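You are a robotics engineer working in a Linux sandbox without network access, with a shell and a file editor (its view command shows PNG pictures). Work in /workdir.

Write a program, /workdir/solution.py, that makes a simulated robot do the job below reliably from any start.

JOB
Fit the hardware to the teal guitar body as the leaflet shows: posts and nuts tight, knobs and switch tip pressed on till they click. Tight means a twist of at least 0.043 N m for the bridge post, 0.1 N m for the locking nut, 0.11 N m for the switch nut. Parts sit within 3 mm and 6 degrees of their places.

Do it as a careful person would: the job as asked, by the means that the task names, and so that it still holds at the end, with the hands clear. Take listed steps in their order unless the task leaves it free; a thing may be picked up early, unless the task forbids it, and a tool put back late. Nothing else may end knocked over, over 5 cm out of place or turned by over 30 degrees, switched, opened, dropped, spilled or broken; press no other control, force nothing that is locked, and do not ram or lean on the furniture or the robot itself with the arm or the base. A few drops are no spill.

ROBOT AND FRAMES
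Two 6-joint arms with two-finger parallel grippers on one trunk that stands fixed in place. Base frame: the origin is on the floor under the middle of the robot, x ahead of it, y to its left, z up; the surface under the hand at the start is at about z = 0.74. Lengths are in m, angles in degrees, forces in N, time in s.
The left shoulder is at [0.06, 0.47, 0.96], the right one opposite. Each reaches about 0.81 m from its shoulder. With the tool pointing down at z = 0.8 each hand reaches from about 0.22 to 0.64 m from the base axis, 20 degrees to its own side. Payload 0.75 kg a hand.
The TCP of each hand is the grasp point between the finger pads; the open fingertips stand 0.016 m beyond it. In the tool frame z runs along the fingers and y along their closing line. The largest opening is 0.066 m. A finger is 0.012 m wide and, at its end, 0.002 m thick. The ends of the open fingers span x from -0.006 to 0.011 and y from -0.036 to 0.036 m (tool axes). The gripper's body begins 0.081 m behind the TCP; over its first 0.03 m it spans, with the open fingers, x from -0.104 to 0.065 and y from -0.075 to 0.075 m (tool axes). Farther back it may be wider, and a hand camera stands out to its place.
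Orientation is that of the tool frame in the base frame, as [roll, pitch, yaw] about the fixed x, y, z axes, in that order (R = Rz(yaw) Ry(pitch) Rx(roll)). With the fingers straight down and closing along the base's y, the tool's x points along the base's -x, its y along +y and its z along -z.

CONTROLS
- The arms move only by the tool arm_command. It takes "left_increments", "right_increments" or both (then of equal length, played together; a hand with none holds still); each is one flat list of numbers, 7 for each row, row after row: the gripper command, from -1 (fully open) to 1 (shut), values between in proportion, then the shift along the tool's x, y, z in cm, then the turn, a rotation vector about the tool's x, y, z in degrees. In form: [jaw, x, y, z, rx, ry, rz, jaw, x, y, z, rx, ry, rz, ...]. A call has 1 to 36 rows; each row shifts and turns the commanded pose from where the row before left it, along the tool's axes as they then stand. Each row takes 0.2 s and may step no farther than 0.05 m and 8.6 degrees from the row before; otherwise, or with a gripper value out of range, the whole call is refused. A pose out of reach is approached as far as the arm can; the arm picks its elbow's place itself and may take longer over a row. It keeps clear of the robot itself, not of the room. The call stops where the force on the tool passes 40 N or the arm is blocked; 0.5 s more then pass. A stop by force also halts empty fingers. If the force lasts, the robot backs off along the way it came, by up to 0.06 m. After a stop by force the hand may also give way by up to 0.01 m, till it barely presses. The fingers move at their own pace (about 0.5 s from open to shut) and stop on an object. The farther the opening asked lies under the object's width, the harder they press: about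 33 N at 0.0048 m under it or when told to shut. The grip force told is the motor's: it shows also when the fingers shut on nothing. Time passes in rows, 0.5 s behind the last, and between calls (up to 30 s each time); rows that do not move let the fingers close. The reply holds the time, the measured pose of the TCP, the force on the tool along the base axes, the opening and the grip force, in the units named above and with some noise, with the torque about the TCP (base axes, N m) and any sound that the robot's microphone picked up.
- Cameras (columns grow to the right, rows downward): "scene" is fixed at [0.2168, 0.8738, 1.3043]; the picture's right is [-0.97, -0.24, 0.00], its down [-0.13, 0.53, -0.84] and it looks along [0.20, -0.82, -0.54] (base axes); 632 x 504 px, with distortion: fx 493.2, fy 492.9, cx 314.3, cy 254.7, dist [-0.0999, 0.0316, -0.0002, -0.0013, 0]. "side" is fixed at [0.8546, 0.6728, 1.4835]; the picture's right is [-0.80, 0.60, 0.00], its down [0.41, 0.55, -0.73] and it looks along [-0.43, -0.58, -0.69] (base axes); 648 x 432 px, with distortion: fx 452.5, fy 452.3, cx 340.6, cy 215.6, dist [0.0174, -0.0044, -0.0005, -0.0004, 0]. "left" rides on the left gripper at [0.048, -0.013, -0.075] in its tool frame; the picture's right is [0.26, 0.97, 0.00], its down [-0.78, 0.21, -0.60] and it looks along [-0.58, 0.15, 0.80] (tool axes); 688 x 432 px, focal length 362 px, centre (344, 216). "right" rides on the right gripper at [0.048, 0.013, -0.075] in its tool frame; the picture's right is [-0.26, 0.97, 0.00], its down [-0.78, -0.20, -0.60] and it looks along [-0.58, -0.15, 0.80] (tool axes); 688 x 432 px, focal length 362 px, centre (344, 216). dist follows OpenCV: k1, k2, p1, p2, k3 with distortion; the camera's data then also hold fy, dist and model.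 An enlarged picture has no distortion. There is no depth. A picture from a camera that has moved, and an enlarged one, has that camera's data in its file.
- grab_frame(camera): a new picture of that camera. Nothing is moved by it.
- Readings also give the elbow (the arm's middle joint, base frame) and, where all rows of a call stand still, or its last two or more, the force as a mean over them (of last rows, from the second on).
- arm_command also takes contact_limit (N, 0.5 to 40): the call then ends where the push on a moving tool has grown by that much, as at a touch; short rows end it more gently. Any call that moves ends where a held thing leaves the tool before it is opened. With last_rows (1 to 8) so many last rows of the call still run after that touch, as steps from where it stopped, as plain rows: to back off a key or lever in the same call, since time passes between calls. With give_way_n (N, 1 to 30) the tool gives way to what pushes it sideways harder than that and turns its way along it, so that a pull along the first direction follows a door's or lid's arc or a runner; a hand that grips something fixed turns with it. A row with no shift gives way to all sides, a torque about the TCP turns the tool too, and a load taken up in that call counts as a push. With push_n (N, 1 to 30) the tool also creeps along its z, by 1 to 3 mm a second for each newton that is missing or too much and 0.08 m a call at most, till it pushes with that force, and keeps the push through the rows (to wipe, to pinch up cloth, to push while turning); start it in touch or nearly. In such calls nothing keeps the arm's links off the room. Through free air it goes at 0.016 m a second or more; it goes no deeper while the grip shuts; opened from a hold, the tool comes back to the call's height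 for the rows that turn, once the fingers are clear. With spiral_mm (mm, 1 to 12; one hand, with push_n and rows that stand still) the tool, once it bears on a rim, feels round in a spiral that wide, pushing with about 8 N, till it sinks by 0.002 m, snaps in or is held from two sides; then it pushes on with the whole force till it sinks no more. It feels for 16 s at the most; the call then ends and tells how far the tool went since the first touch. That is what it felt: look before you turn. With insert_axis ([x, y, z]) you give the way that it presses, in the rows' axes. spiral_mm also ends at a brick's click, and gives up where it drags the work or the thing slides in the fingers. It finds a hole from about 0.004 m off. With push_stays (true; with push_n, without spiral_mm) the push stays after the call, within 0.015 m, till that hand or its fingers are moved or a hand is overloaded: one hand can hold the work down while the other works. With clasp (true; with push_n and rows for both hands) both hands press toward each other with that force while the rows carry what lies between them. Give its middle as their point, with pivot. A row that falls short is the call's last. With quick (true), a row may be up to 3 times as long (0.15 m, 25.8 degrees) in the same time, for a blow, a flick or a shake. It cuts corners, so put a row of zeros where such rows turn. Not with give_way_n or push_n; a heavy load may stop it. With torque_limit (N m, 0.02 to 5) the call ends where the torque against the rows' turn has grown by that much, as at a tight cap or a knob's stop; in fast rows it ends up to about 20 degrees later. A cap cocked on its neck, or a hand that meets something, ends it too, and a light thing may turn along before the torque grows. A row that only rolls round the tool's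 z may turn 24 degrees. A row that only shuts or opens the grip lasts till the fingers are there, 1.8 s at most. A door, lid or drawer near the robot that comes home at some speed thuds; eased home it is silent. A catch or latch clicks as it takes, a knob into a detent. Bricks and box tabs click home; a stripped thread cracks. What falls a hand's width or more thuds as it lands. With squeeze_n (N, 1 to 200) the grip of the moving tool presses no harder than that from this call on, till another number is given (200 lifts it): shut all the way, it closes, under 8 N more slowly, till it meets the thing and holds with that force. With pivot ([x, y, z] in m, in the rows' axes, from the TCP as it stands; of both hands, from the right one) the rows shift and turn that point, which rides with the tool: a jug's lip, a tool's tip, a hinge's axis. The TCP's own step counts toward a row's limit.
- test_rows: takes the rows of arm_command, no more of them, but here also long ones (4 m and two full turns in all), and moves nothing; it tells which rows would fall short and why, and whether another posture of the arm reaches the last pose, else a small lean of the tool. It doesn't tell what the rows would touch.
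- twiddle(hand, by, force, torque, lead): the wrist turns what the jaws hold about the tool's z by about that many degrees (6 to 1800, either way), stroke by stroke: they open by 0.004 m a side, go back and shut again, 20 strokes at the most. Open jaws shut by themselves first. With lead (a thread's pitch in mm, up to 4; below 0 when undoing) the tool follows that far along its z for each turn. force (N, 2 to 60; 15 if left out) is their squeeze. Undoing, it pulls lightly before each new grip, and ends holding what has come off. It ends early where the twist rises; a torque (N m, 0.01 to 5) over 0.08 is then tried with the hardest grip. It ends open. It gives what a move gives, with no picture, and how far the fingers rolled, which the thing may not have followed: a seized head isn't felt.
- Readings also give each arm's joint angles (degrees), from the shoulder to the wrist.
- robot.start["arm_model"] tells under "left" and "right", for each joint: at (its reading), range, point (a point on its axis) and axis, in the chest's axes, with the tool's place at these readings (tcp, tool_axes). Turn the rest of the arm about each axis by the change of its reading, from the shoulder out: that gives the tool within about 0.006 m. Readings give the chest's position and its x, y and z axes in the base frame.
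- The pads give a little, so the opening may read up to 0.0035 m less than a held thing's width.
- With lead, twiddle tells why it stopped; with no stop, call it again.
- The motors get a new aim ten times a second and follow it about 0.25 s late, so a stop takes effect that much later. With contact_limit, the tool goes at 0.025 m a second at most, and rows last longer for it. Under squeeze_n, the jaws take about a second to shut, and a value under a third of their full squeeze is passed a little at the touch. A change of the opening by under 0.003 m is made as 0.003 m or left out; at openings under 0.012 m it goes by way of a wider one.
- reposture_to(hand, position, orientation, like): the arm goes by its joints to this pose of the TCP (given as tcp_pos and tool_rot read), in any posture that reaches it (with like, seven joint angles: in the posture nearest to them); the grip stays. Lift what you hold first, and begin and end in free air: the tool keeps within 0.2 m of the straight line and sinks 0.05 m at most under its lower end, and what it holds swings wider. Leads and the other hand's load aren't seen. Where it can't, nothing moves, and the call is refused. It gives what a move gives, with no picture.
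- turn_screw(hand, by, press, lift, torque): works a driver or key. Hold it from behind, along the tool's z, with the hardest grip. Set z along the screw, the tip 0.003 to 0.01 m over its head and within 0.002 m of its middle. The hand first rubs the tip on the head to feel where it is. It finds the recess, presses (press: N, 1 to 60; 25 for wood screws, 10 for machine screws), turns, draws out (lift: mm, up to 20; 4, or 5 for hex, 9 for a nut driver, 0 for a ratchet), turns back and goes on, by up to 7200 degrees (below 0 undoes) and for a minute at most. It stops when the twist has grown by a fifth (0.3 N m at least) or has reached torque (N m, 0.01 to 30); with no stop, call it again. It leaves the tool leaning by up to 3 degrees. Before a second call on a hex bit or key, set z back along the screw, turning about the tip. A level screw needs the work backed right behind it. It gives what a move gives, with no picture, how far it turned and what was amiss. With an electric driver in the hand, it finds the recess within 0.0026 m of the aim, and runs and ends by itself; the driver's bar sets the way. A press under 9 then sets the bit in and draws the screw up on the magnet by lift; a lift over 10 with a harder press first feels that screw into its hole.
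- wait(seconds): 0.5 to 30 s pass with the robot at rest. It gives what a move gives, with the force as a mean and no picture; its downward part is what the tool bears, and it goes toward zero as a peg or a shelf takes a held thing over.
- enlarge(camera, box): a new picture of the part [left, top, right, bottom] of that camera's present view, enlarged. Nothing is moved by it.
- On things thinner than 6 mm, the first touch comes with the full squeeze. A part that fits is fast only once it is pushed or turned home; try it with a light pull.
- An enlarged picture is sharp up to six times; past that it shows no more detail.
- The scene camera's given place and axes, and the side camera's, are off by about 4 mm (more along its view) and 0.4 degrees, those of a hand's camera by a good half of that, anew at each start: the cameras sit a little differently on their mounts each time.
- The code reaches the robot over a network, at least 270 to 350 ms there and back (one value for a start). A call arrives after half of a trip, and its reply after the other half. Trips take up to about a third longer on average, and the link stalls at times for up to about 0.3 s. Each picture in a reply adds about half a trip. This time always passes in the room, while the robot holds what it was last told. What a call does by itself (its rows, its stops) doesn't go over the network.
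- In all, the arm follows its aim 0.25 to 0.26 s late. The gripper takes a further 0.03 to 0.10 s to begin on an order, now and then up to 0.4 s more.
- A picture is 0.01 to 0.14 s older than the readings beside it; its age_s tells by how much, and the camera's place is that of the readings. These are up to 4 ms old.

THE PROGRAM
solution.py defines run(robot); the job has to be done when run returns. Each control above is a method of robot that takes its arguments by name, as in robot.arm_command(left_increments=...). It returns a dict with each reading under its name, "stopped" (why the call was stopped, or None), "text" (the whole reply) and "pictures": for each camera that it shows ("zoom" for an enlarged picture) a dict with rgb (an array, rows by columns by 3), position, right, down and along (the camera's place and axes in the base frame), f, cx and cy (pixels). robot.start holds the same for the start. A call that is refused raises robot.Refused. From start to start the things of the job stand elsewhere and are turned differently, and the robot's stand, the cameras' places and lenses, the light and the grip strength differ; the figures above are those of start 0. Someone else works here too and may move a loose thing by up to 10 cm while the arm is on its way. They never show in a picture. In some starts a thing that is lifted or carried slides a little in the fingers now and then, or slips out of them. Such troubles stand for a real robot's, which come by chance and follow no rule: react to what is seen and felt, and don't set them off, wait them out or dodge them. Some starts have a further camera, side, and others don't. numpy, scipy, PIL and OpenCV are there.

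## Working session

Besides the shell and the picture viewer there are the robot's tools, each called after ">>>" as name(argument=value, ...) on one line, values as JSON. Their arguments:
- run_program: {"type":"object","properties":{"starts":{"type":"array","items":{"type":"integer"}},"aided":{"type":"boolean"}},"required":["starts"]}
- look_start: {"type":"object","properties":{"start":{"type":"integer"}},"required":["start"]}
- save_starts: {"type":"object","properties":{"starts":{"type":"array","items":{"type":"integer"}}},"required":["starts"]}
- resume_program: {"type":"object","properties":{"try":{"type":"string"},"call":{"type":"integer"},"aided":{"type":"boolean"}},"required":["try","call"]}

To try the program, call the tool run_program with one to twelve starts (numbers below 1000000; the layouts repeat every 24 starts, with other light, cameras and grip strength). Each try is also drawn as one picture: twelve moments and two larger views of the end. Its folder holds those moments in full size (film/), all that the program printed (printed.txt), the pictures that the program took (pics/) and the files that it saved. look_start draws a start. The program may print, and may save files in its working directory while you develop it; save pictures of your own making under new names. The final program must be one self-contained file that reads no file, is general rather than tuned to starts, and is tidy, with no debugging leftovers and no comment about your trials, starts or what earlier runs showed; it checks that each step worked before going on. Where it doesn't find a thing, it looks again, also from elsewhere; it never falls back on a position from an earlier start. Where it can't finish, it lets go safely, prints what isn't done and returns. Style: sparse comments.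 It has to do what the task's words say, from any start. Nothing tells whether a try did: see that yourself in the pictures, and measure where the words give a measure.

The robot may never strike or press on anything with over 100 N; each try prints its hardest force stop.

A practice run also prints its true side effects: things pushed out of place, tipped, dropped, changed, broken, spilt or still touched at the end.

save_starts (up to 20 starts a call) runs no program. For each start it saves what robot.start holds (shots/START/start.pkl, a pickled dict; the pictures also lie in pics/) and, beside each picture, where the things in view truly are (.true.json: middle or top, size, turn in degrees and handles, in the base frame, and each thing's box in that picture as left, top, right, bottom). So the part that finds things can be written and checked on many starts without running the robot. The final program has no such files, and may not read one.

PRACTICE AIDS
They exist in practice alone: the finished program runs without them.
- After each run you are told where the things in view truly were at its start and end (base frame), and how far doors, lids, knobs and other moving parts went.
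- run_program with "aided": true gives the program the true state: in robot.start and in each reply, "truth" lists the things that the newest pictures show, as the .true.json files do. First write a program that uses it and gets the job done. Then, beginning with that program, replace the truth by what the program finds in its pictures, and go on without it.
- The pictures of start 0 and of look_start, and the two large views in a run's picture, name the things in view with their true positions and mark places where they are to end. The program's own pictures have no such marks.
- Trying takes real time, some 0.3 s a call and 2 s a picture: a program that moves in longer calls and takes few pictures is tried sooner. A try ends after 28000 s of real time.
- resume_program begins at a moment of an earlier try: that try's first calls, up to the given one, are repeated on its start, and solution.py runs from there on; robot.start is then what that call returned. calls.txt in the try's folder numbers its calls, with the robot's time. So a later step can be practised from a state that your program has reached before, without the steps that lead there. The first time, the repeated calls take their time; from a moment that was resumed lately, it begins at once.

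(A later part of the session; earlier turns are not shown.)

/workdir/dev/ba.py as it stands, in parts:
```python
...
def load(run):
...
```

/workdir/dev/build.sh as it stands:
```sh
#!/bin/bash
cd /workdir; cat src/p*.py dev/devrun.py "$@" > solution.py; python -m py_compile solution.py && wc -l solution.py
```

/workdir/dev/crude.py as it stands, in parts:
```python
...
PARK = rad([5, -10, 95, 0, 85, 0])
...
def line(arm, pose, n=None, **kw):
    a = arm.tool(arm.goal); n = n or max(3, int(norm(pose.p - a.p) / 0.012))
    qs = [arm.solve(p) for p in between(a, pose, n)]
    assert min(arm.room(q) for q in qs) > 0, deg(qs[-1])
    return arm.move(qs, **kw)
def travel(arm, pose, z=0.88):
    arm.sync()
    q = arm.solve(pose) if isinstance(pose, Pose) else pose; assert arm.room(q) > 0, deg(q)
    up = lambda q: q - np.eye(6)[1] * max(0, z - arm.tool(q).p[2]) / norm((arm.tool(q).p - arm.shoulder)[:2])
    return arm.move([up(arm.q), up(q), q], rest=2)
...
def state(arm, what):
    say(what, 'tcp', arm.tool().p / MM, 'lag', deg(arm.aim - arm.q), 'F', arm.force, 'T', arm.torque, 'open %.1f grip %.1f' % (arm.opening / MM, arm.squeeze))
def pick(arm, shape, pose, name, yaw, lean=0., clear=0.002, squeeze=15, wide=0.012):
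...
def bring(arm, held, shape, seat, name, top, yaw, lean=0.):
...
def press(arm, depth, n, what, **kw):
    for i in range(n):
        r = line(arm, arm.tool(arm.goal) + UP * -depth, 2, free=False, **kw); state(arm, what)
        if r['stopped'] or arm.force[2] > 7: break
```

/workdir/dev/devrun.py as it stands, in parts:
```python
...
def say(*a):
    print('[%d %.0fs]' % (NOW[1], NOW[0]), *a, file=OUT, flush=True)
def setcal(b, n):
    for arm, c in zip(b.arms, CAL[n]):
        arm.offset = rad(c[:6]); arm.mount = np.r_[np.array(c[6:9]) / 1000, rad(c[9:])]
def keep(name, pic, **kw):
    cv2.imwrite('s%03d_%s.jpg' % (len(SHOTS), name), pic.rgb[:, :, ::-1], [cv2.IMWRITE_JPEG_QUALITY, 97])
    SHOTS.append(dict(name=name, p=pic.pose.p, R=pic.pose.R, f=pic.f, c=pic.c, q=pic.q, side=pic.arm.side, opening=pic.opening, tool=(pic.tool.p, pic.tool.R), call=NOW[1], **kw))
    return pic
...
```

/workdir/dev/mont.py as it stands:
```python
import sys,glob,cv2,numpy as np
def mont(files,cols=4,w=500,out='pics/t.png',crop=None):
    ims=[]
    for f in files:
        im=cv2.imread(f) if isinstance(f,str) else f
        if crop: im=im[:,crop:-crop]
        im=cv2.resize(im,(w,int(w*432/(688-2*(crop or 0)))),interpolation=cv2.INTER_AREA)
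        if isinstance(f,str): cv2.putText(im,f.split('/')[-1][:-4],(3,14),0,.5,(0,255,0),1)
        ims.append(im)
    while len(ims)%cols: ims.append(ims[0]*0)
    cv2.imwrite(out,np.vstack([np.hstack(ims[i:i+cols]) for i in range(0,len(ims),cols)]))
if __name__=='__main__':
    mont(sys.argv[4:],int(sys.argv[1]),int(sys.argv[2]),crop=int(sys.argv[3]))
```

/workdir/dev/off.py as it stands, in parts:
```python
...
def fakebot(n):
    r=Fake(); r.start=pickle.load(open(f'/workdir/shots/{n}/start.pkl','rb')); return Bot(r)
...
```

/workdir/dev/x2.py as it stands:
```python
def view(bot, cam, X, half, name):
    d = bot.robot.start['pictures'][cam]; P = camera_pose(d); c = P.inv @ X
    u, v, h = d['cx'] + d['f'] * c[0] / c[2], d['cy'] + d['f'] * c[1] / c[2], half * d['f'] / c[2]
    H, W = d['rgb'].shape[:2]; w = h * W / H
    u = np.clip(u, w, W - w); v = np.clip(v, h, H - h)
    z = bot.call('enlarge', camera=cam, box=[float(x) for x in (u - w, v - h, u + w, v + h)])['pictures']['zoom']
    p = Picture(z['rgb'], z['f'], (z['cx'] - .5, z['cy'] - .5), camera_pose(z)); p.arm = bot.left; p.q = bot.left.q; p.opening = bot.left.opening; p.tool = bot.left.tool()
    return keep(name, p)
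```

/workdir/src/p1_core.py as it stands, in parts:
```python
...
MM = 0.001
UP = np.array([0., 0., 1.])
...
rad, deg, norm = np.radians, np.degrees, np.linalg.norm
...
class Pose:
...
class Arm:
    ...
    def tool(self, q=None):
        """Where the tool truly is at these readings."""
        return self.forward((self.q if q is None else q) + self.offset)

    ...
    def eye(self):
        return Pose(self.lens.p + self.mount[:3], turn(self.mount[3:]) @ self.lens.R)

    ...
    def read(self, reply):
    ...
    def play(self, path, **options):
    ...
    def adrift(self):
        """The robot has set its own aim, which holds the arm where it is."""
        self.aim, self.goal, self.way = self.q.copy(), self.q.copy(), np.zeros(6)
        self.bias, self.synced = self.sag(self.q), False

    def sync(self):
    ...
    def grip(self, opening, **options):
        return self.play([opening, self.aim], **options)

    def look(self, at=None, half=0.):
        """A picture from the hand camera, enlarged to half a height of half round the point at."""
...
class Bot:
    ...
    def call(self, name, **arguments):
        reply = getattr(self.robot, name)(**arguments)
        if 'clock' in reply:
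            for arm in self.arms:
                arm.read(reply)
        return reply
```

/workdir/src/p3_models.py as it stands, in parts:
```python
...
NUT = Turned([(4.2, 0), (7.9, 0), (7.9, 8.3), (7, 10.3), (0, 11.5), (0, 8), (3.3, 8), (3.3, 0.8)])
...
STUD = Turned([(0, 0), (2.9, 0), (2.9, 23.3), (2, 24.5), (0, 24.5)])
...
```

View /workdir/pics/t.png

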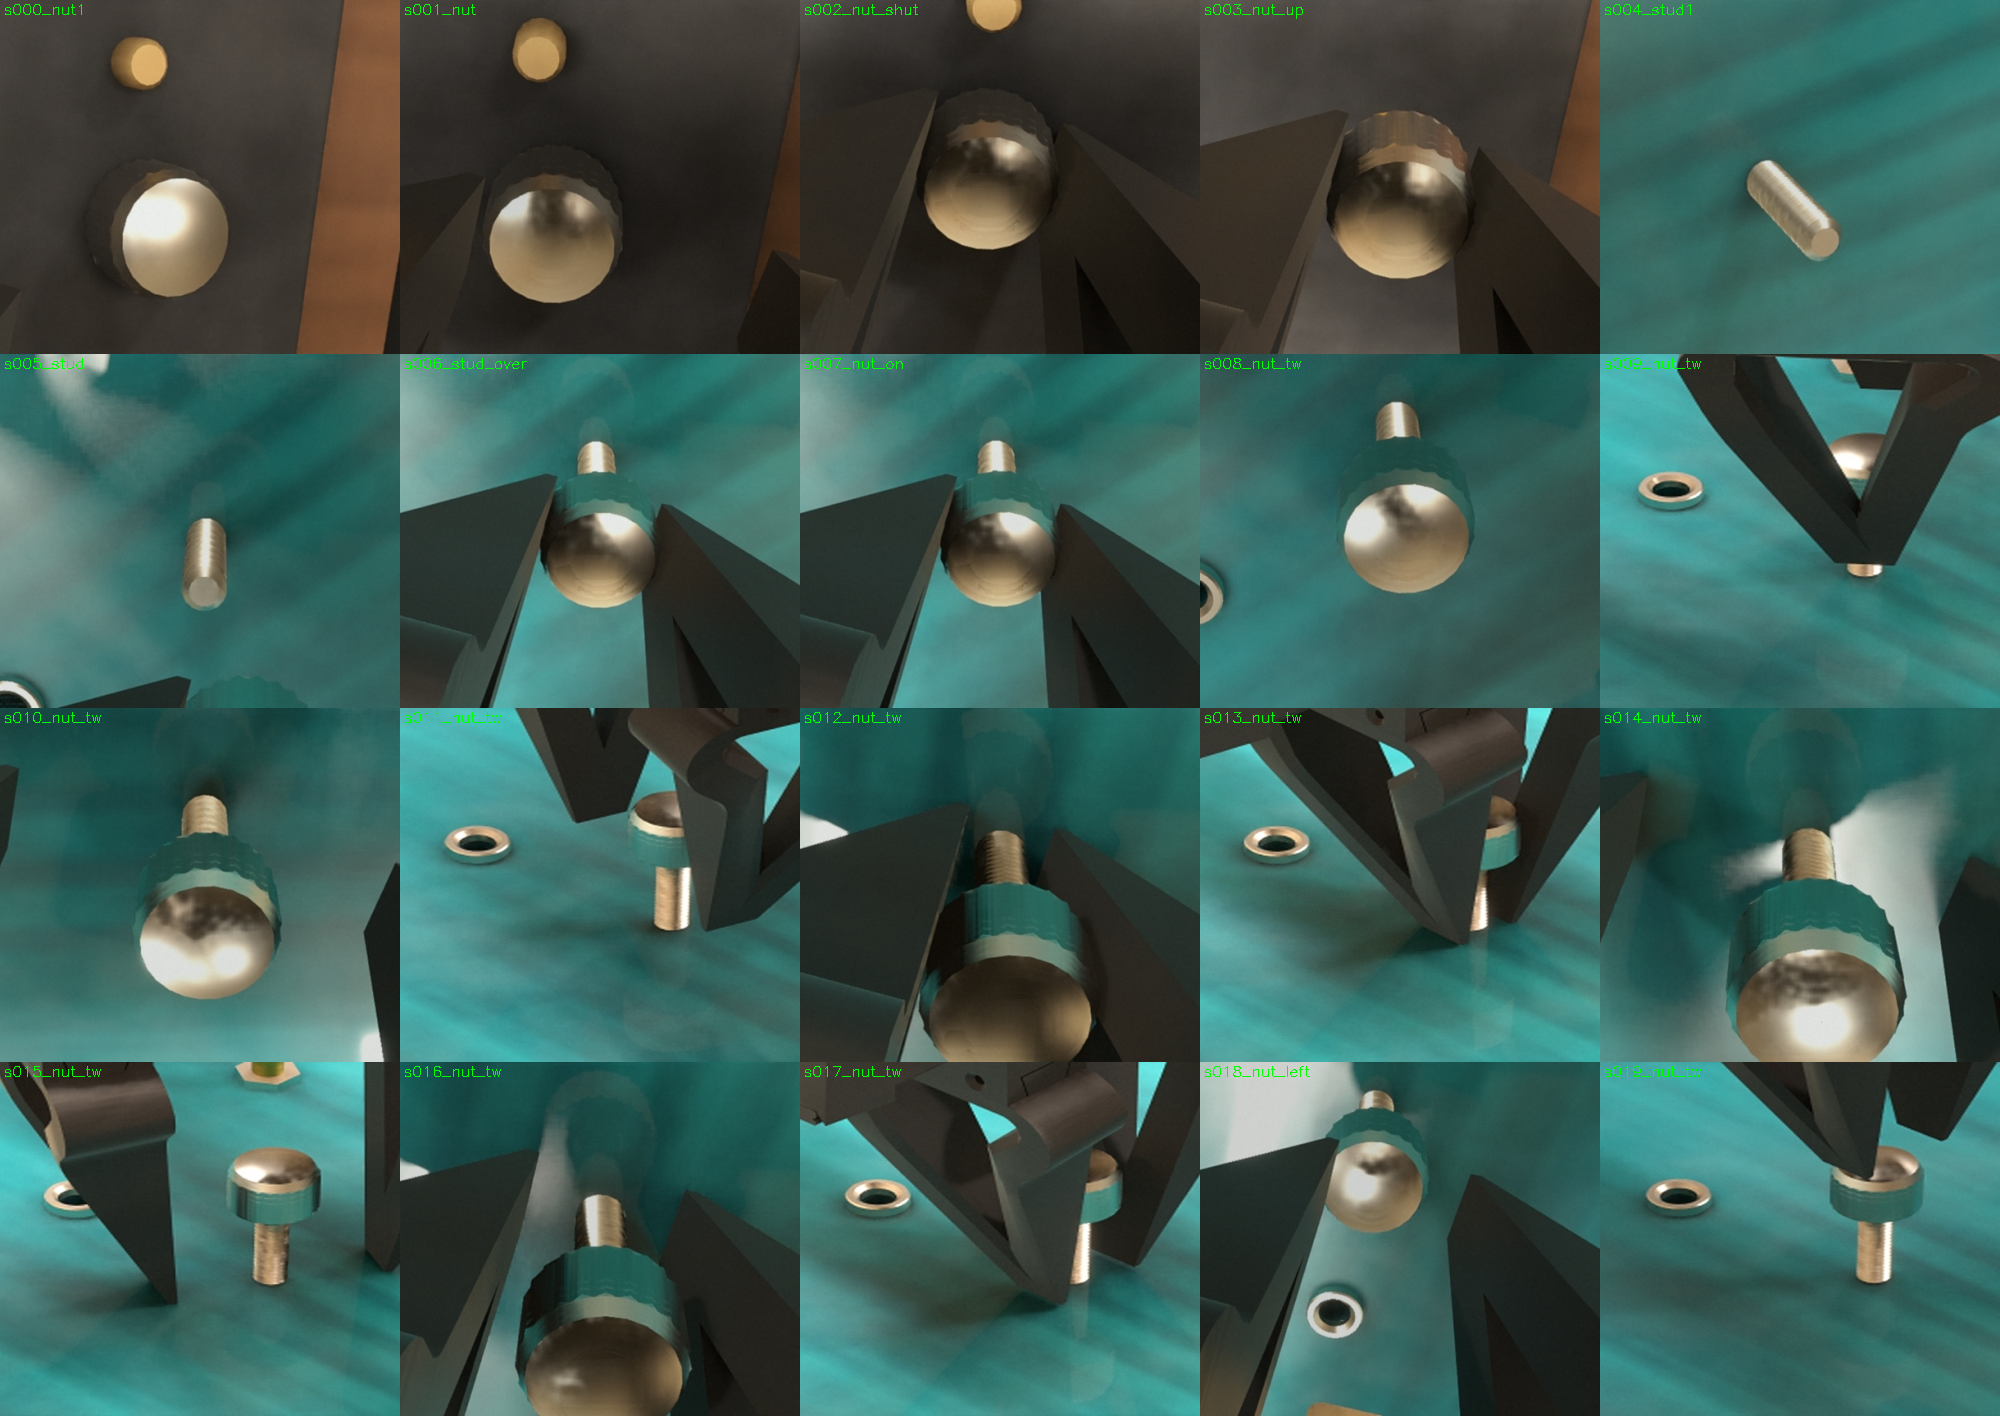

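```bash
cd /workdir
cat > dev/x1.py <<'E'
def roll(arm, by):
    a = arm.aim.copy(); a[5] += arm.sign * rad(by)
    n = int(abs(by) / 20) + 1
    arm.aim = a; arm.goal = arm.goal + np.eye(6)[5] * arm.sign * rad(by)
    r = arm.bot.call('arm_command', **{arm.side + '_increments': [arm.jaw, 0, 0, 0, 0, 0, by / n] * n + [arm.jaw, 0, 0, 0, 0, 0, 0]})
    return r
def main(robot):
    bot = Bot(robot); L, R = bot.arms
    setcal(bot, 4)
    for arm in bot.arms: travel(arm, PARK)
    held = pick(L, NUT, Pose((.512, .379, .75)), 'nut', -10, squeeze=12)
    seat, g = bring(L, held, STUD, Pose((.399, .067, .789)), 'stud', 0.0265, -50)
    press(L, 0.001, 4, 'nut down')
    for stroke in range(9):
        while deg(L.aim[5]) > -100:
            roll(L, 60); say('  j6 %.0f lag %.2f Tz %.2f Fz %.1f z %.1f' % (deg(L.q[5]), deg(L.aim[5] - L.q[5]), L.torque[2], L.force[2], L.tool().p[2] / MM))
        L.grip(0.026, squeeze_n=200)
        keep('after', L.look(seat.p + UP * .028, 0.02))
        roll(L, -(150 - deg(L.aim[5]))); state(L, 'open')
        view(bot, 'scene', seat.p + UP * .02, .03, 'nut_tw')
        L.grip(0., squeeze_n=(12, 12, 12, 12, 12, 12, 20, 200, 200)[stroke]); state(L, 'shut')
    L.grip(0.026, squeeze_n=200)
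    line(L, L.tool() + UP * 0.04, free=False)
    view(bot, 'scene', seat.p + UP * .02, .03, 'nut_tw')
E
dev/build.sh dev/crude.py dev/x2.py dev/x1.py
```

```text
858 solution.py
```

>>> run_program(starts=[4])

```text
start 4: the program ran to its end; ended at 208 s after 122 calls; force stops 0; side effects: none; picture: runs/016_start4/film.png
truly, at the start (base frame, m): covered pickup middle [0.298, -0.294, 0.753], turned -83.0 degrees; pickup ring middle [0.328, -0.524, 0.744], turned -75.0 degrees; brass spacer middle [0.253, 0.182, 0.744], turned 52.0 degrees; covered pickup middle [0.417, -0.303, 0.753], turned -85.0 degrees; pickup ring middle [0.322, -0.392, 0.744], turned 153.0 degrees; brass spacer middle [0.264, 0.365, 0.744], turned -129.0 degrees; bridge middle [0.517, -0.491, 0.746], turned 122.0 degrees; tailpiece middle [0.421, -0.532, 0.747], turned -164.0 degrees; switch washer middle [0.435, 0.264, 0.759], turned -90.0 degrees; finger guard middle [0.55, -0.348, 0.755], turned -99.0 degrees; bridge post middle [0.356, 0.214, 0.748], turned 178.0 degrees; locking nut middle [0.499, 0.22, 0.746], turned 21.0 degrees; bridge post middle [0.566, 0.214, 0.748], turned 179.0 degrees; locking nut middle [0.512, 0.379, 0.756], turned 26.0 degrees; control knob middle [0.689, 0.341, 0.747], turned -45.0 degrees; control knob middle [0.339, 0.299, 0.757], turned 77.0 degrees
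truly, at the end (base frame, m): covered pickup middle [0.298, -0.294, 0.753], turned -83.0 degrees; pickup ring middle [0.328, -0.524, 0.744], turned -75.0 degrees; brass spacer middle [0.253, 0.182, 0.744], turned 52.0 degrees; covered pickup middle [0.417, -0.303, 0.753], turned -85.0 degrees; pickup ring middle [0.322, -0.392, 0.744], turned 153.0 degrees; brass spacer middle [0.264, 0.365, 0.744], turned -129.0 degrees; bridge middle [0.517, -0.491, 0.746], turned 122.0 degrees; tailpiece middle [0.421, -0.532, 0.747], turned -164.0 degrees; switch washer middle [0.435, 0.264, 0.759], turned -90.0 degrees; finger guard middle [0.55, -0.348, 0.755], turned -99.0 degrees; bridge post middle [0.356, 0.214, 0.748], turned 178.0 degrees; locking nut middle [0.499, 0.22, 0.746], turned 21.0 degrees; bridge post middle [0.566, 0.214, 0.748], turned 179.0 degrees; locking nut middle [0.432, 0.054, 0.798], turned -111.0 degrees; control knob middle [0.689, 0.341, 0.747], turned -45.0 degrees; control knob middle [0.339, 0.299, 0.757], turned 77.0 degrees
```

```bash
cd /workdir; cut -c1-170 runs/016_start4/out.txt | head -70; python dev/mont.py 6 330 100 runs/016_start4/s00[5-9]*.jpg runs/016_start4/s01[0-7]*.jpg
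```

```text
[9 16s] nut at [518.25 374.25 751.41] slide 0.53 match 0.55 vis 0.95
[10 18s] pre [ 1.15 -0.42  2.5   0.03  0.04 -0.23]
[12 21s] at [-0.8   0.57  0.28 -0.07  0.21 -0.22]
[13 23s] shut tcp [519.62 374.48 768.37] lag [-0.33 -0.42 -0.36 -0.13  0.03 -0.04] F [ 0.26 -0.24  2.05] T [-0.03  0.02  0.04] open 15.0 grip 10.1
[14 23s] nut_shut at [518.3  374.75 751.41] slide 0.37 match 0.59 vis 0.66
[14 23s] held [ 1.25 -0.14 16.89] [ 0. -0. -1.]
[15 26s] lifted tcp [518.4  376.43 808.31] lag [-0.22 -1.62 -1.22  0.07  0.2  -0.25] F [-1.5  0.  -2.6] T [-0.04 -0.05  0.05] open 15.0 grip 9.9
[20 33s] stud at [403.38  64.9  789.7 ] slide 0.59 match 0.58 vis 1.00
[22 37s] over [ 0.3   0.61 -0.92 -0.12  0.04 -0.4 ]
[23 38s]   fine [0.3  0.61 3.08] -> [-0.01  0.92  1.86] [ 0.19 -0.08]
[24 39s]   fine [-0.01  0.92  1.86] -> [-0.66  0.45  1.49] [ 0.17 -0.21]
[25 40s]   fine [-0.66  0.45  1.49] -> [ 1.36 -0.37  1.06] [-0.07 -0.22]
[26 42s]   fine [ 1.36 -0.37  1.06] -> [-1.8   1.26  0.74] [0.25 0.33]
[27 43s]   fine [-1.8   1.26  0.74] -> [ 1.1  -0.21  0.89] [-0.18 -0.61]
[29 45s] nut down tcp [405.77  63.68 833.68] lag [-0.12 -0.63 -0.15 -0.33 -0.3  -0.09] F [-1.  -0.6  1.9] T [0.04 0.03 0.07] open 15.0 grip 9.6
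[30 46s] nut down tcp [405.8   63.65 832.77] lag [-0.11 -0.64 -0.11 -0.33 -0.34 -0.09] F [-0.1  1.1  1.5] T [0.02 0.04 0.03] open 15.0 grip 8.9
[31 48s] nut down tcp [405.9   63.66 832.  ] lag [-0.11 -0.63 -0.08 -0.33 -0.37 -0.09] F [-1.4  0.6  1.6] T [0.03 0.07 0.08] open 15.0 grip 9.5
[32 49s] nut down tcp [406.09  63.66 831.87] lag [-0.09 -0.58  0.01 -0.32 -0.5  -0.08] F [-1.4  1.1  4.1] T [0.05 0.11 0.06] open 15.0 grip 9.6
[33 51s]   j6 -58 lag -0.30 Tz 0.08 Fz 5.0 z 831.9
[34 53s]   j6 -119 lag -0.13 Tz 0.09 Fz 5.3 z 831.8
[37 58s] open tcp [406.44  64.86 828.31] lag [-0.1  -0.68 -0.53  0.    0.18  0.48] F [ 0.4 -0.8  0.8] T [ 0.04  0.06 -0.08] open 26.0 grip 0.0
[39 62s] shut tcp [403.45  63.86 828.17] lag [-0.4  -0.7  -0.53 -0.01 -0.14 -0.01] F [-1.59  1.48  1.53] T [ 0.07  0.08 -0.04] open 5.3 grip 14.1
[40 64s]    >> arm_command stopped in row 5 (left hand): the held thing left the tool; the commanded pose is now the measured one
[40 64s]   j6 90 lag -0.20 Tz 0.00 Fz 0.5 z 827.0
[41 66s]   j6 30 lag -0.35 Tz 0.02 Fz -0.4 z 826.9
[42 68s]   j6 -29 lag -0.51 Tz 0.05 Fz 0.1 z 827.0
[43 70s]   j6 -89 lag -0.90 Tz 0.15 Fz 6.9 z 826.8
[44 71s]   j6 -149 lag -0.68 Tz 0.10 Fz 6.2 z 827.0
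[47 77s] open tcp [399.98  62.41 828.18] lag [-0.61 -0.42 -1.05 -0.52  0.16  0.11] F [ 0.5 -1.7  0.3] T [ 0.   -0.01 -0.03] open 26.0 grip 0.1
[49 80s] shut tcp [402.82  63.49 828.31] lag [-0.33 -0.43 -1.01 -0.45  0.39 -0.21] F [ 1.06 -0.72  0.18] T [-0.09 -0.06  0.03] open 5.3 grip 13.6
[50 82s]   j6 91 lag -0.62 Tz 0.08 Fz -0.7 z 828.4
[51 84s]   j6 31 lag -0.80 Tz 0.04 Fz -0.4 z 828.5
[52 86s]   j6 -29 lag -0.60 Tz 0.04 Fz 1.2 z 828.3
[53 88s]   j6 -89 lag -0.73 Tz 0.07 Fz 3.1 z 828.3
[54 90s]   j6 -149 lag -0.54 Tz 0.09 Fz 0.1 z 828.0
[57 96s] open tcp [400.6   63.43 827.26] lag [-0.44 -0.59 -0.92 -0.68 -0.05  0.28] F [-0.2  1.4 -0.8] T [ 0.01 -0.03 -0.07] open 26.4 grip 0.0
[59 99s] shut tcp [402.63  64.44 827.38] lag [-0.35 -0.56 -0.94 -0.24  0.13  0.09] F [ 1.33 -0.31  0.22] T [ 0.09  0.   -0.05] open 5.3 grip 14.0
[60 101s]   j6 91 lag -0.96 Tz 0.10 Fz 0.7 z 827.6
[61 103s]   j6 31 lag -0.65 Tz 0.10 Fz 0.6 z 827.7
[62 104s]   j6 -29 lag -0.85 Tz 0.09 Fz -0.9 z 827.7
[63 106s]   j6 -89 lag -0.51 Tz 0.09 Fz 3.5 z 827.6
[64 108s]   j6 -149 lag -0.63 Tz 0.10 Fz 1.3 z 827.2
[67 114s] open tcp [399.95  62.81 827.16] lag [-0.57 -0.6  -0.92 -0.57 -0.02  0.09] F [-0.9  1.3  0. ] T [-0.03 -0.02 -0.07] open 26.4 grip 0.2
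[69 117s] shut tcp [402.59  64.54 827.32] lag [-0.3  -0.59 -0.91 -0.38  0.07 -0.11] F [ 0.9  -0.03  0.2 ] T [ 0.1  -0.02 -0.01] open 5.3 grip 13.2
[70 119s]   j6 91 lag -0.84 Tz 0.05 Fz 0.1 z 827.3
[71 121s]   j6 31 lag -0.57 Tz 0.11 Fz 1.0 z 827.2
[72 123s]   j6 -29 lag -0.92 Tz 0.11 Fz 0.0 z 827.4
[73 125s]   j6 -89 lag -0.62 Tz 0.08 Fz -0.3 z 827.6
[74 126s]   j6 -149 lag -0.82 Tz 0.06 Fz 0.0 z 827.3
[77 132s] open tcp [400.59  63.62 827.06] lag [-0.45 -0.65 -0.85 -0.59 -0.15  0.1 ] F [ 2.1 -1.3 -0.7] T [ 0.04  0.04 -0.03] open 26.4 grip 0.0
[79 136s] shut tcp [402.48  64.73 827.22] lag [-0.29 -0.63 -0.85 -0.39 -0.06 -0.1 ] F [ 0.56  0.6  -0.26] T [-0.02 -0.13 -0.04] open 5.3 grip 13.7
[80 138s]   j6 91 lag -0.84 Tz 0.09 Fz 1.2 z 827.2
[81 140s]   j6 30 lag -0.50 Tz 0.07 Fz -0.1 z 827.2
[82 141s]   j6 -29 lag -0.79 Tz 0.11 Fz -0.1 z 827.2
[83 143s]   j6 -89 lag -0.62 Tz 0.08 Fz -0.8 z 827.4
[84 145s]   j6 -149 lag -0.51 Tz 0.10 Fz -0.4 z 827.6
[87 151s] open tcp [400.84  62.99 827.66] lag [-0.45 -0.69 -0.65 -0.68 -0.25  0.27] F [-0.8  1.4 -0.3] T [-0.06  0.01 -0.06] open 26.4 grip 0.1
[89 154s] shut tcp [402.63  62.92 827.68] lag [-0.38 -0.73 -0.57 -0.46 -0.01 -0.13] F [-0.39  1.2   0.09] T [-0.07 -0.13  0.07] open 5.3 grip 13.7
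[90 156s]   j6 91 lag -0.72 Tz 0.12 Fz 0.9 z 827.4
[91 158s]    >> arm_command stopped in row 5 (left hand): the held thing left the tool; the commanded pose is now the measured one
[91 158s]   j6 31 lag -1.37 Tz 0.05 Fz -0.1 z 827.5
[92 160s]   j6 -28 lag -1.93 Tz 0.06 Fz -0.1 z 827.6
[93 161s]   j6 -88 lag -1.98 Tz 0.10 Fz 4.8 z 827.2
[94 163s]   j6 -148 lag -1.72 Tz 0.06 Fz 3.7 z 826.8
[97 169s] open tcp [398.12  62.84 827.31] lag [-0.71 -0.49 -1.1  -0.59 -0.15 -0.83] F [-3.3  4.2 -0.4] T [-0.04 -0.01 -0.05] open 26.0 grip 0.0
[99 172s] shut tcp [402.76  63.37 829.06] lag [-0.37 -0.51 -0.7  -0.37 -0.02 -1.54] F [-0.54  1.99  0.45] T [-0.05 -0.1   0.08] open 5.3 grip 19.5
[100 173s]   j6 92 lag -1.91 Tz 0.03 Fz -0.7 z 829.0
[101 175s]   j6 32 lag -1.84 Tz 0.14 Fz 2.3 z 828.6
[102 177s]   j6 -28 lag -2.08 Tz 0.09 Fz 1.2 z 828.4
[103 179s]   j6 -88 lag -2.14 Tz 0.13 Fz 0.4 z 828.4
```

View /workdir/pics/t.png

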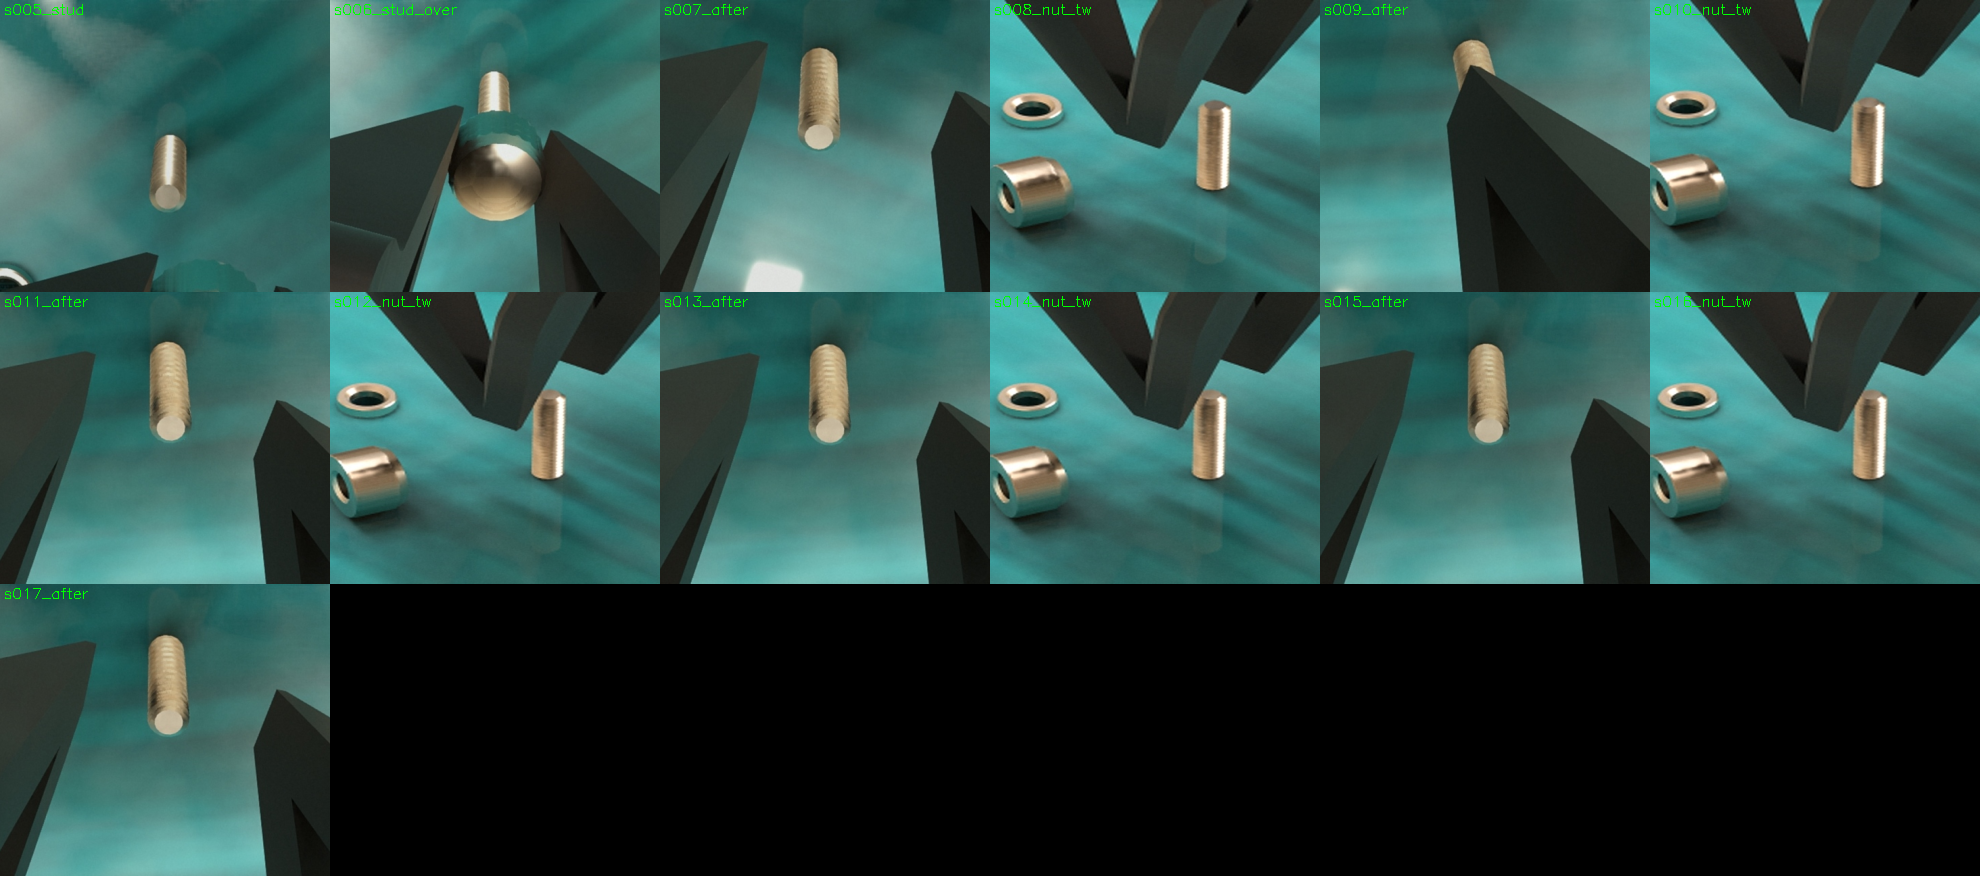

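```bash
cd /workdir; cat > /tmp/a.py <<'E'
import pickle,numpy as np
np.set_printoptions(precision=2,suppress=True,linewidth=200)
for run,a,b in (('016_start4',17,33),('015_start4',17,30)):
    L=pickle.load(open('runs/%s/log.pkl'%run,'rb'))
    prev=None
    for l in L[a:b]:
        if l['name']!='arm_command': continue
        aim,q=np.degrees(l['aims'][0]),np.degrees(l['qs'][0])
        if prev is not None: print(l['n'],'daim',aim-prev[0],'dq',q-prev[1],'lag',aim-q)
        prev=aim,q
    print()
E
python /tmp/a.py; python - <<'E'
exec(open('/workdir/dev/off.py').read())
b=fakebot(4); print(b.left.links, b.left.shoulder)
E
```

```text
21 daim [ 1.2   2.62  1.77  0.07 -2.92  0.92] dq [ 0.8   1.11  1.61 -0.1  -2.89  0.55] lag [ 0.25 -0.57  0.22  0.22 -0.45 -0.08]
22 daim [-0.92  0.89  0.85  0.17 -1.54 -1.03] dq [-0.37  0.86  1.1   0.29 -1.82 -0.88] lag [-0.3  -0.53 -0.03  0.1  -0.17 -0.23]
23 daim [ 0.    0.    0.    0.19 -0.08  0.  ] dq [ 0.    0.12  0.02  0.    0.02 -0.  ] lag [-0.3  -0.65 -0.05  0.28 -0.28 -0.23]
24 daim [ 0.   -0.    0.    0.17 -0.21  0.  ] dq [-0.02  0.04 -0.    0.3  -0.   -0.11] lag [-0.28 -0.69 -0.05  0.15 -0.48 -0.12]
25 daim [ 0.   -0.    0.   -0.41 -0.22  0.  ] dq [-0.06  0.01  0.06 -0.12 -0.66 -0.05] lag [-0.22 -0.71 -0.11 -0.14 -0.05 -0.08]
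26 daim [0.   0.   0.   0.59 0.81 0.  ] dq [-0.01  0.03  0.01  0.43  0.92  0.01] lag [-0.21 -0.74 -0.11  0.03 -0.15 -0.08]
27 daim [ 0.   -0.    0.   -0.52 -1.09  0.  ] dq [-0.09 -0.03  0.02 -0.12 -0.88 -0.01] lag [-0.12 -0.71 -0.14 -0.38 -0.36 -0.07]
29 daim [ 0.    0.08  0.06  0.   -0.13  0.  ] dq [-0.   -0.    0.07 -0.05 -0.2   0.01] lag [-0.12 -0.63 -0.15 -0.33 -0.3  -0.09]
30 daim [ 0.    0.08  0.05  0.   -0.13  0.  ] dq [-0.    0.09  0.02 -0.   -0.09  0.  ] lag [-0.11 -0.64 -0.11 -0.33 -0.34 -0.09]
31 daim [ 0.    0.08  0.05  0.   -0.13  0.  ] dq [-0.01  0.07  0.03 -0.   -0.1  -0.  ] lag [-0.11 -0.63 -0.08 -0.33 -0.37 -0.09]
32 daim [ 0.    0.08  0.05  0.   -0.13  0.  ] dq [-0.01  0.03 -0.04 -0.01 -0.   -0.01] lag [-0.09 -0.58  0.01 -0.32 -0.5  -0.08]
33 daim [  0.   0.   0.   0.   0. -60.] dq [  0.01  -0.    -0.    -0.01  -0.38 -59.78] lag [-0.1  -0.58  0.01 -0.31 -0.12 -0.3 ]

21 daim [ 1.1   2.39  2.27  0.34 -3.03  0.79] dq [ 0.55  0.88  1.97  0.47 -2.8  -0.21] lag [ 0.32 -0.52  0.26 -0.01 -0.48  0.49]
22 daim [-0.74  0.91  0.98 -0.43 -1.72  0.33] dq [ 0.02  1.1   1.03 -0.47 -1.68  0.68] lag [-0.44 -0.71  0.21  0.02 -0.53  0.14]
23 daim [ 0.   -0.    0.   -0.06 -0.24 -0.  ] dq [ 0.    0.02  0.21  0.05 -0.31  0.  ] lag [-0.44 -0.73  0.   -0.09 -0.46  0.14]
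24 daim [ 0.    0.    0.   -0.12 -0.25  0.  ] dq [ 0.   -0.02  0.04 -0.   -0.03  0.  ] lag [-0.44 -0.71 -0.04 -0.21 -0.67  0.14]
25 daim [ 0.    0.    0.   -0.12 -0.27  0.  ] dq [-0.   -0.01  0.03 -0.   -0.05  0.  ] lag [-0.44 -0.69 -0.07 -0.34 -0.89  0.14]
26 daim [ 0.    0.    0.   -0.12 -0.26  0.  ] dq [ 0.01 -0.11  0.32 -0.02 -0.49 -0.03] lag [-0.45 -0.58 -0.39 -0.44 -0.65  0.17]
27 daim [ 0.    0.    0.   -0.13 -0.18  0.  ] dq [-0.01  0.   -0.01  0.04 -0.01 -0.01] lag [-0.44 -0.58 -0.38 -0.61 -0.83  0.18]
29 daim [ 0.    0.24  0.16  0.   -0.4   0.  ] dq [-0.   -0.03  0.13 -0.   -0.27  0.01] lag [-0.43 -0.31 -0.35 -0.61 -0.96  0.17]

(np.float64(0.30585730332951017), np.float64(0.30008971991722744), np.float64(0.19975252188645828)) [0.06 0.47 0.96]
```

```bash
cd /workdir
cat > dev/x1.py <<'E'
def roll(arm, by):
    a = arm.aim.copy(); a[5] += arm.sign * rad(by)
    n = int(abs(by) / 20) + 1
    arm.aim = a; arm.goal = arm.goal + np.eye(6)[5] * arm.sign * rad(by)
    r = arm.bot.call('arm_command', **{arm.side + '_increments': [arm.jaw, 0, 0, 0, 0, 0, by / n] * n + [arm.jaw, 0, 0, 0, 0, 0, 0]})
    return r
def fine(*a): pass
def main(robot):
    bot = Bot(robot); L, R = bot.arms
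    setcal(bot, 4)
    for arm in bot.arms: travel(arm, PARK)
    held = pick(L, NUT, Pose((.512, .379, .75)), 'nut', -10, squeeze=25)
    seat, g = bring(L, held, STUD, Pose((.399, .067, .789)), 'stud', 0.0265, -50)
    rel = lambda: ((L.tool() @ held.p) - seat.p) / MM
    for off, n, wide in (((2, 0), 5, 3), ((0, -2.5), 3, 3), ((-2.5, 1.5), 5, 4), ((0, 0), 3, 3)):
        line(L, g(seat + np.r_[off, 0] * MM, 0.04)); L.sync(); line(L, g(seat + np.r_[off, 0] * MM, 0.035)); line(L, g(seat + np.r_[off, 0] * MM, 0.028))
        say('before', rel())
        r = L.play([L.aim] * 2, push_n=n, spiral_mm=wide); L.adrift(); state(L, 'spiral'); say('after', rel())
        keep('spiral', L.look(seat.p + UP * .028, 0.02))
    for stroke in range(8):
        while deg(L.aim[5]) > -100:
            roll(L, 60); say('  j6 %.0f lag %.2f Tz %.2f Fz %.1f' % (deg(L.q[5]), deg(L.aim[5] - L.q[5]), L.torque[2], L.force[2]), rel())
        L.grip(0.026, squeeze_n=200)
        keep('after', L.look(seat.p + UP * .028, 0.02))
        roll(L, -(150 - deg(L.aim[5]))); state(L, 'open')
        view(bot, 'scene', seat.p + UP * .02, .03, 'nut_tw')
        L.grip(0., squeeze_n=(12, 12, 12, 12, 12, 12, 200, 200, 200)[stroke]); state(L, 'shut')
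        if L.opening < .01: break
    L.grip(0.026, squeeze_n=200)
    line(L, L.tool() + UP * 0.04, free=False)
    view(bot, 'scene', seat.p + UP * .02, .03, 'nut_tw')
E
dev/build.sh dev/crude.py dev/x2.py dev/x1.py
```

```text
865 solution.py
```

>>> run_program(starts=[4])

```text
start 4: the program ran to its end; ended at 148 s after 56 calls; force stops 0; side effects: none; picture: runs/017_start4/film.png
truly, at the start (base frame, m): covered pickup middle [0.298, -0.294, 0.753], turned -83.0 degrees; pickup ring middle [0.328, -0.524, 0.744], turned -75.0 degrees; brass spacer middle [0.253, 0.182, 0.744], turned 52.0 degrees; covered pickup middle [0.417, -0.303, 0.753], turned -85.0 degrees; pickup ring middle [0.322, -0.392, 0.744], turned 153.0 degrees; brass spacer middle [0.264, 0.365, 0.744], turned -129.0 degrees; bridge middle [0.517, -0.491, 0.746], turned 122.0 degrees; tailpiece middle [0.421, -0.532, 0.747], turned -164.0 degrees; switch washer middle [0.435, 0.264, 0.759], turned -90.0 degrees; finger guard middle [0.55, -0.348, 0.755], turned -99.0 degrees; bridge post middle [0.356, 0.214, 0.748], turned 178.0 degrees; locking nut middle [0.499, 0.22, 0.746], turned 21.0 degrees; bridge post middle [0.566, 0.214, 0.748], turned 179.0 degrees; locking nut middle [0.512, 0.379, 0.756], turned 26.0 degrees; control knob middle [0.689, 0.341, 0.747], turned -45.0 degrees; control knob middle [0.339, 0.299, 0.757], turned 77.0 degrees
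truly, at the end (base frame, m): covered pickup middle [0.298, -0.294, 0.753], turned -83.0 degrees; pickup ring middle [0.328, -0.524, 0.744], turned -75.0 degrees; brass spacer middle [0.253, 0.182, 0.744], turned 52.0 degrees; covered pickup middle [0.417, -0.303, 0.753], turned -85.0 degrees; pickup ring middle [0.322, -0.392, 0.744], turned 153.0 degrees; brass spacer middle [0.264, 0.365, 0.744], turned -129.0 degrees; bridge middle [0.517, -0.491, 0.746], turned 122.0 degrees; tailpiece middle [0.421, -0.532, 0.747], turned -164.0 degrees; switch washer middle [0.435, 0.264, 0.759], turned -90.0 degrees; finger guard middle [0.55, -0.348, 0.755], turned -99.0 degrees; bridge post middle [0.356, 0.214, 0.748], turned 178.0 degrees; locking nut middle [0.499, 0.22, 0.746], turned 21.0 degrees; bridge post middle [0.566, 0.214, 0.748], turned 179.0 degrees; locking nut middle [0.399, 0.07, 0.82], turned -37.0 degrees; control knob middle [0.689, 0.341, 0.747], turned -45.0 degrees; control knob middle [0.339, 0.299, 0.757], turned 77.0 degrees
```

```bash
cd /workdir; cut -c1-230 runs/017_start4/out.txt | tail -n +7 | head -90
```

```text
[15 25s] lifted tcp [517.53 371.95 809.09] lag [ 0.22 -1.58 -1.4   0.03  0.39  0.29] F [ 0.1  0.2 -1.8] T [-0.07 -0.04  0.  ] open 14.5 grip 22.5
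[20 32s] stud at [403.8   64.78 789.17] slide 0.59 match 0.52 vis 1.00
[22 36s] over [-1.4   0.23 -0.63 -0.03 -0.02 -0.07]
[26 42s] before [-0.3   0.16 25.33]
[27 60s]    >> arm_command the left tool went since the first touch: [0.0003, -0.0004, -0.0023]
[27 60s] spiral tcp [405.5   63.01 829.61] lag [0. 0. 0. 0. 0. 0.] F [-2.4   0.24  6.38] T [0.03 0.02 0.06] open 14.7 grip 23.3
[27 60s] after [ 0.17 -0.41 23.  ]
[32 66s] before [-0.58 -2.11 29.75]
[33 84s]    >> arm_command the left tool went since the first touch: [0.0011, 0.0021, -0.0019]
[33 84s] spiral tcp [405.79  62.92 828.38] lag [0. 0. 0. 0. 0. 0.] F [-0.78  0.85  4.77] T [ 0.02 -0.08  0.04] open 14.5 grip 22.1
[33 84s] after [ 0.49 -0.29 21.79]
[38 90s] before [-3.05  0.34 28.23]
[39 108s]    >> arm_command the left tool went since the first touch: [0.0032, -0.0006, -0.0029] | stopped in row 2 (left hand): it sank and bears again, or is held from two sides; the commanded pose is now the measured one
[39 108s] spiral tcp [406.1   61.81 826.2 ] lag [0. 0. 0. 0. 0. 0.] F [0.45 0.75 6.45] T [-0.01 -0.04  0.01] open 14.5 grip 22.2
[39 108s] after [ 0.9  -1.54 19.59]
[44 114s] before [-0.07 -0.36 29.83]
[45 132s]    >> arm_command the left tool went since the first touch: [0.0003, -0.0008, -0.0007]
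[45 132s] spiral tcp [405.71  61.99 826.29] lag [0. 0. 0. 0. 0. 0.] F [0.2  2.57 4.88] T [ 0.08  0.09 -0.02] open 14.5 grip 22.6
[45 132s] after [ 0.56 -1.29 19.68]
[47 135s]   j6 -55 lag -1.21 Tz 0.15 Fz 11.2 [-2.31 -3.18 18.01]
[48 137s]   j6 -115 lag -0.89 Tz 0.22 Fz 11.5 [-4.28 -0.76 16.52]
[51 142s] open tcp [397.44  52.57 819.33] lag [-1.17 -0.92  0.34 -0.42  0.69 -0.12] F [-2.6  3.6  0.5] T [-0.01  0.04  0.  ] open 25.5 grip 0.0
[53 145s] shut tcp [400.58  48.93 820.75] lag [-1.13 -0.98  0.76 -0.51  1.48 -0.08] F [ 1.07 -0.25  0.67] T [-0.09  0.01 -0.04] open 0.0 grip 22.9
```

```bash
cd /workdir; python dev/mont.py 5 330 100 runs/017_start4/s00[3-9]*.jpg runs/017_start4/s01[0-7]*.jpg; python - <<'E'
import pickle
L=pickle.load(open('/workdir/runs/017_start4/log.pkl','rb'))
print(L[26]['r']['text']); print({k:v for k,v in L[26]['r'].items() if k!='text' and not k.startswith('right')})
E
```

```text
clock: 59.5
left_tcp_pos: [0.4048, 0.0709, 0.8284]
left_tool_rot: [177.6, -2.5, 129.3]
left_contact_force: [-13.3, 7.2, 10.0]
left_mean force: [-2.4, 0.24, 6.38]
left_torque: [0.03, 0.02, 0.06]
left_opening: 0.0147
left_grip_force: 23.3
left_joint angles: [50.1, 44.9, 0.0, 65.1, -2.5, 72.5, 0.1]
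left_elbow: [0.2231, 0.2749, 1.13]
right_tcp_pos: [0.3964, -0.4422, 1.097]
right_tool_rot: [179.9, 10.4, -175.2]
right_contact_force: [0.7, 0.8, -0.1]
right_mean force: [0.73, 0.25, 0.15]
right_torque: [-0.01, -0.01, -0.02]
right_opening: 0.066
right_grip_force: 0.0
right_joint angles: [4.7, -10.7, 0.0, 95.4, 0.1, 84.9, -0.2]
right_elbow: [0.0629, -0.47, 1.266]
left joints allow a turn about the tool's z of: [170.0, -170.0]
the left tool went since the first touch: [0.0003, -0.0004, -0.0023]
chest position: [-0.0004, 0.0001, 0.96]
chest axes: [[1.0, 0.0, 0.0004], [0.0, 1.0, -0.0001], [-0.0004, 0.0001, 1.0]]
{'stopped': None, 'clock': 59.5, 'left_tcp_pos': [0.4048, 0.0709, 0.8284], 'left_tool_rot': [177.6, -2.5, 129.3], 'left_contact_force': [-13.3, 7.2, 10.0], 'left_mean force': [-2.4, 0.24, 6.38], 'left_torque': [0.03, 0.02, 0.06], 'left_opening': 0.0147, 'left_grip_force': 23.3, 'left_joint angles': [50.1, 44.9, 0.0, 65.1, -2.5, 72.5, 0.1], 'left_elbow': [0.2231, 0.2749, 1.13], "left joints allow a turn about the tool's z of": [170.0, -170.0], 'the left tool went since the first touch': [0.0003, -0.0004, -0.0023], 'chest position': [-0.0004, 0.0001, 0.96], 'chest axes': [[1.0, 0.0, 0.0004], [0.0, 1.0, -0.0001], [-0.0004, 0.0001, 1.0]]}
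```

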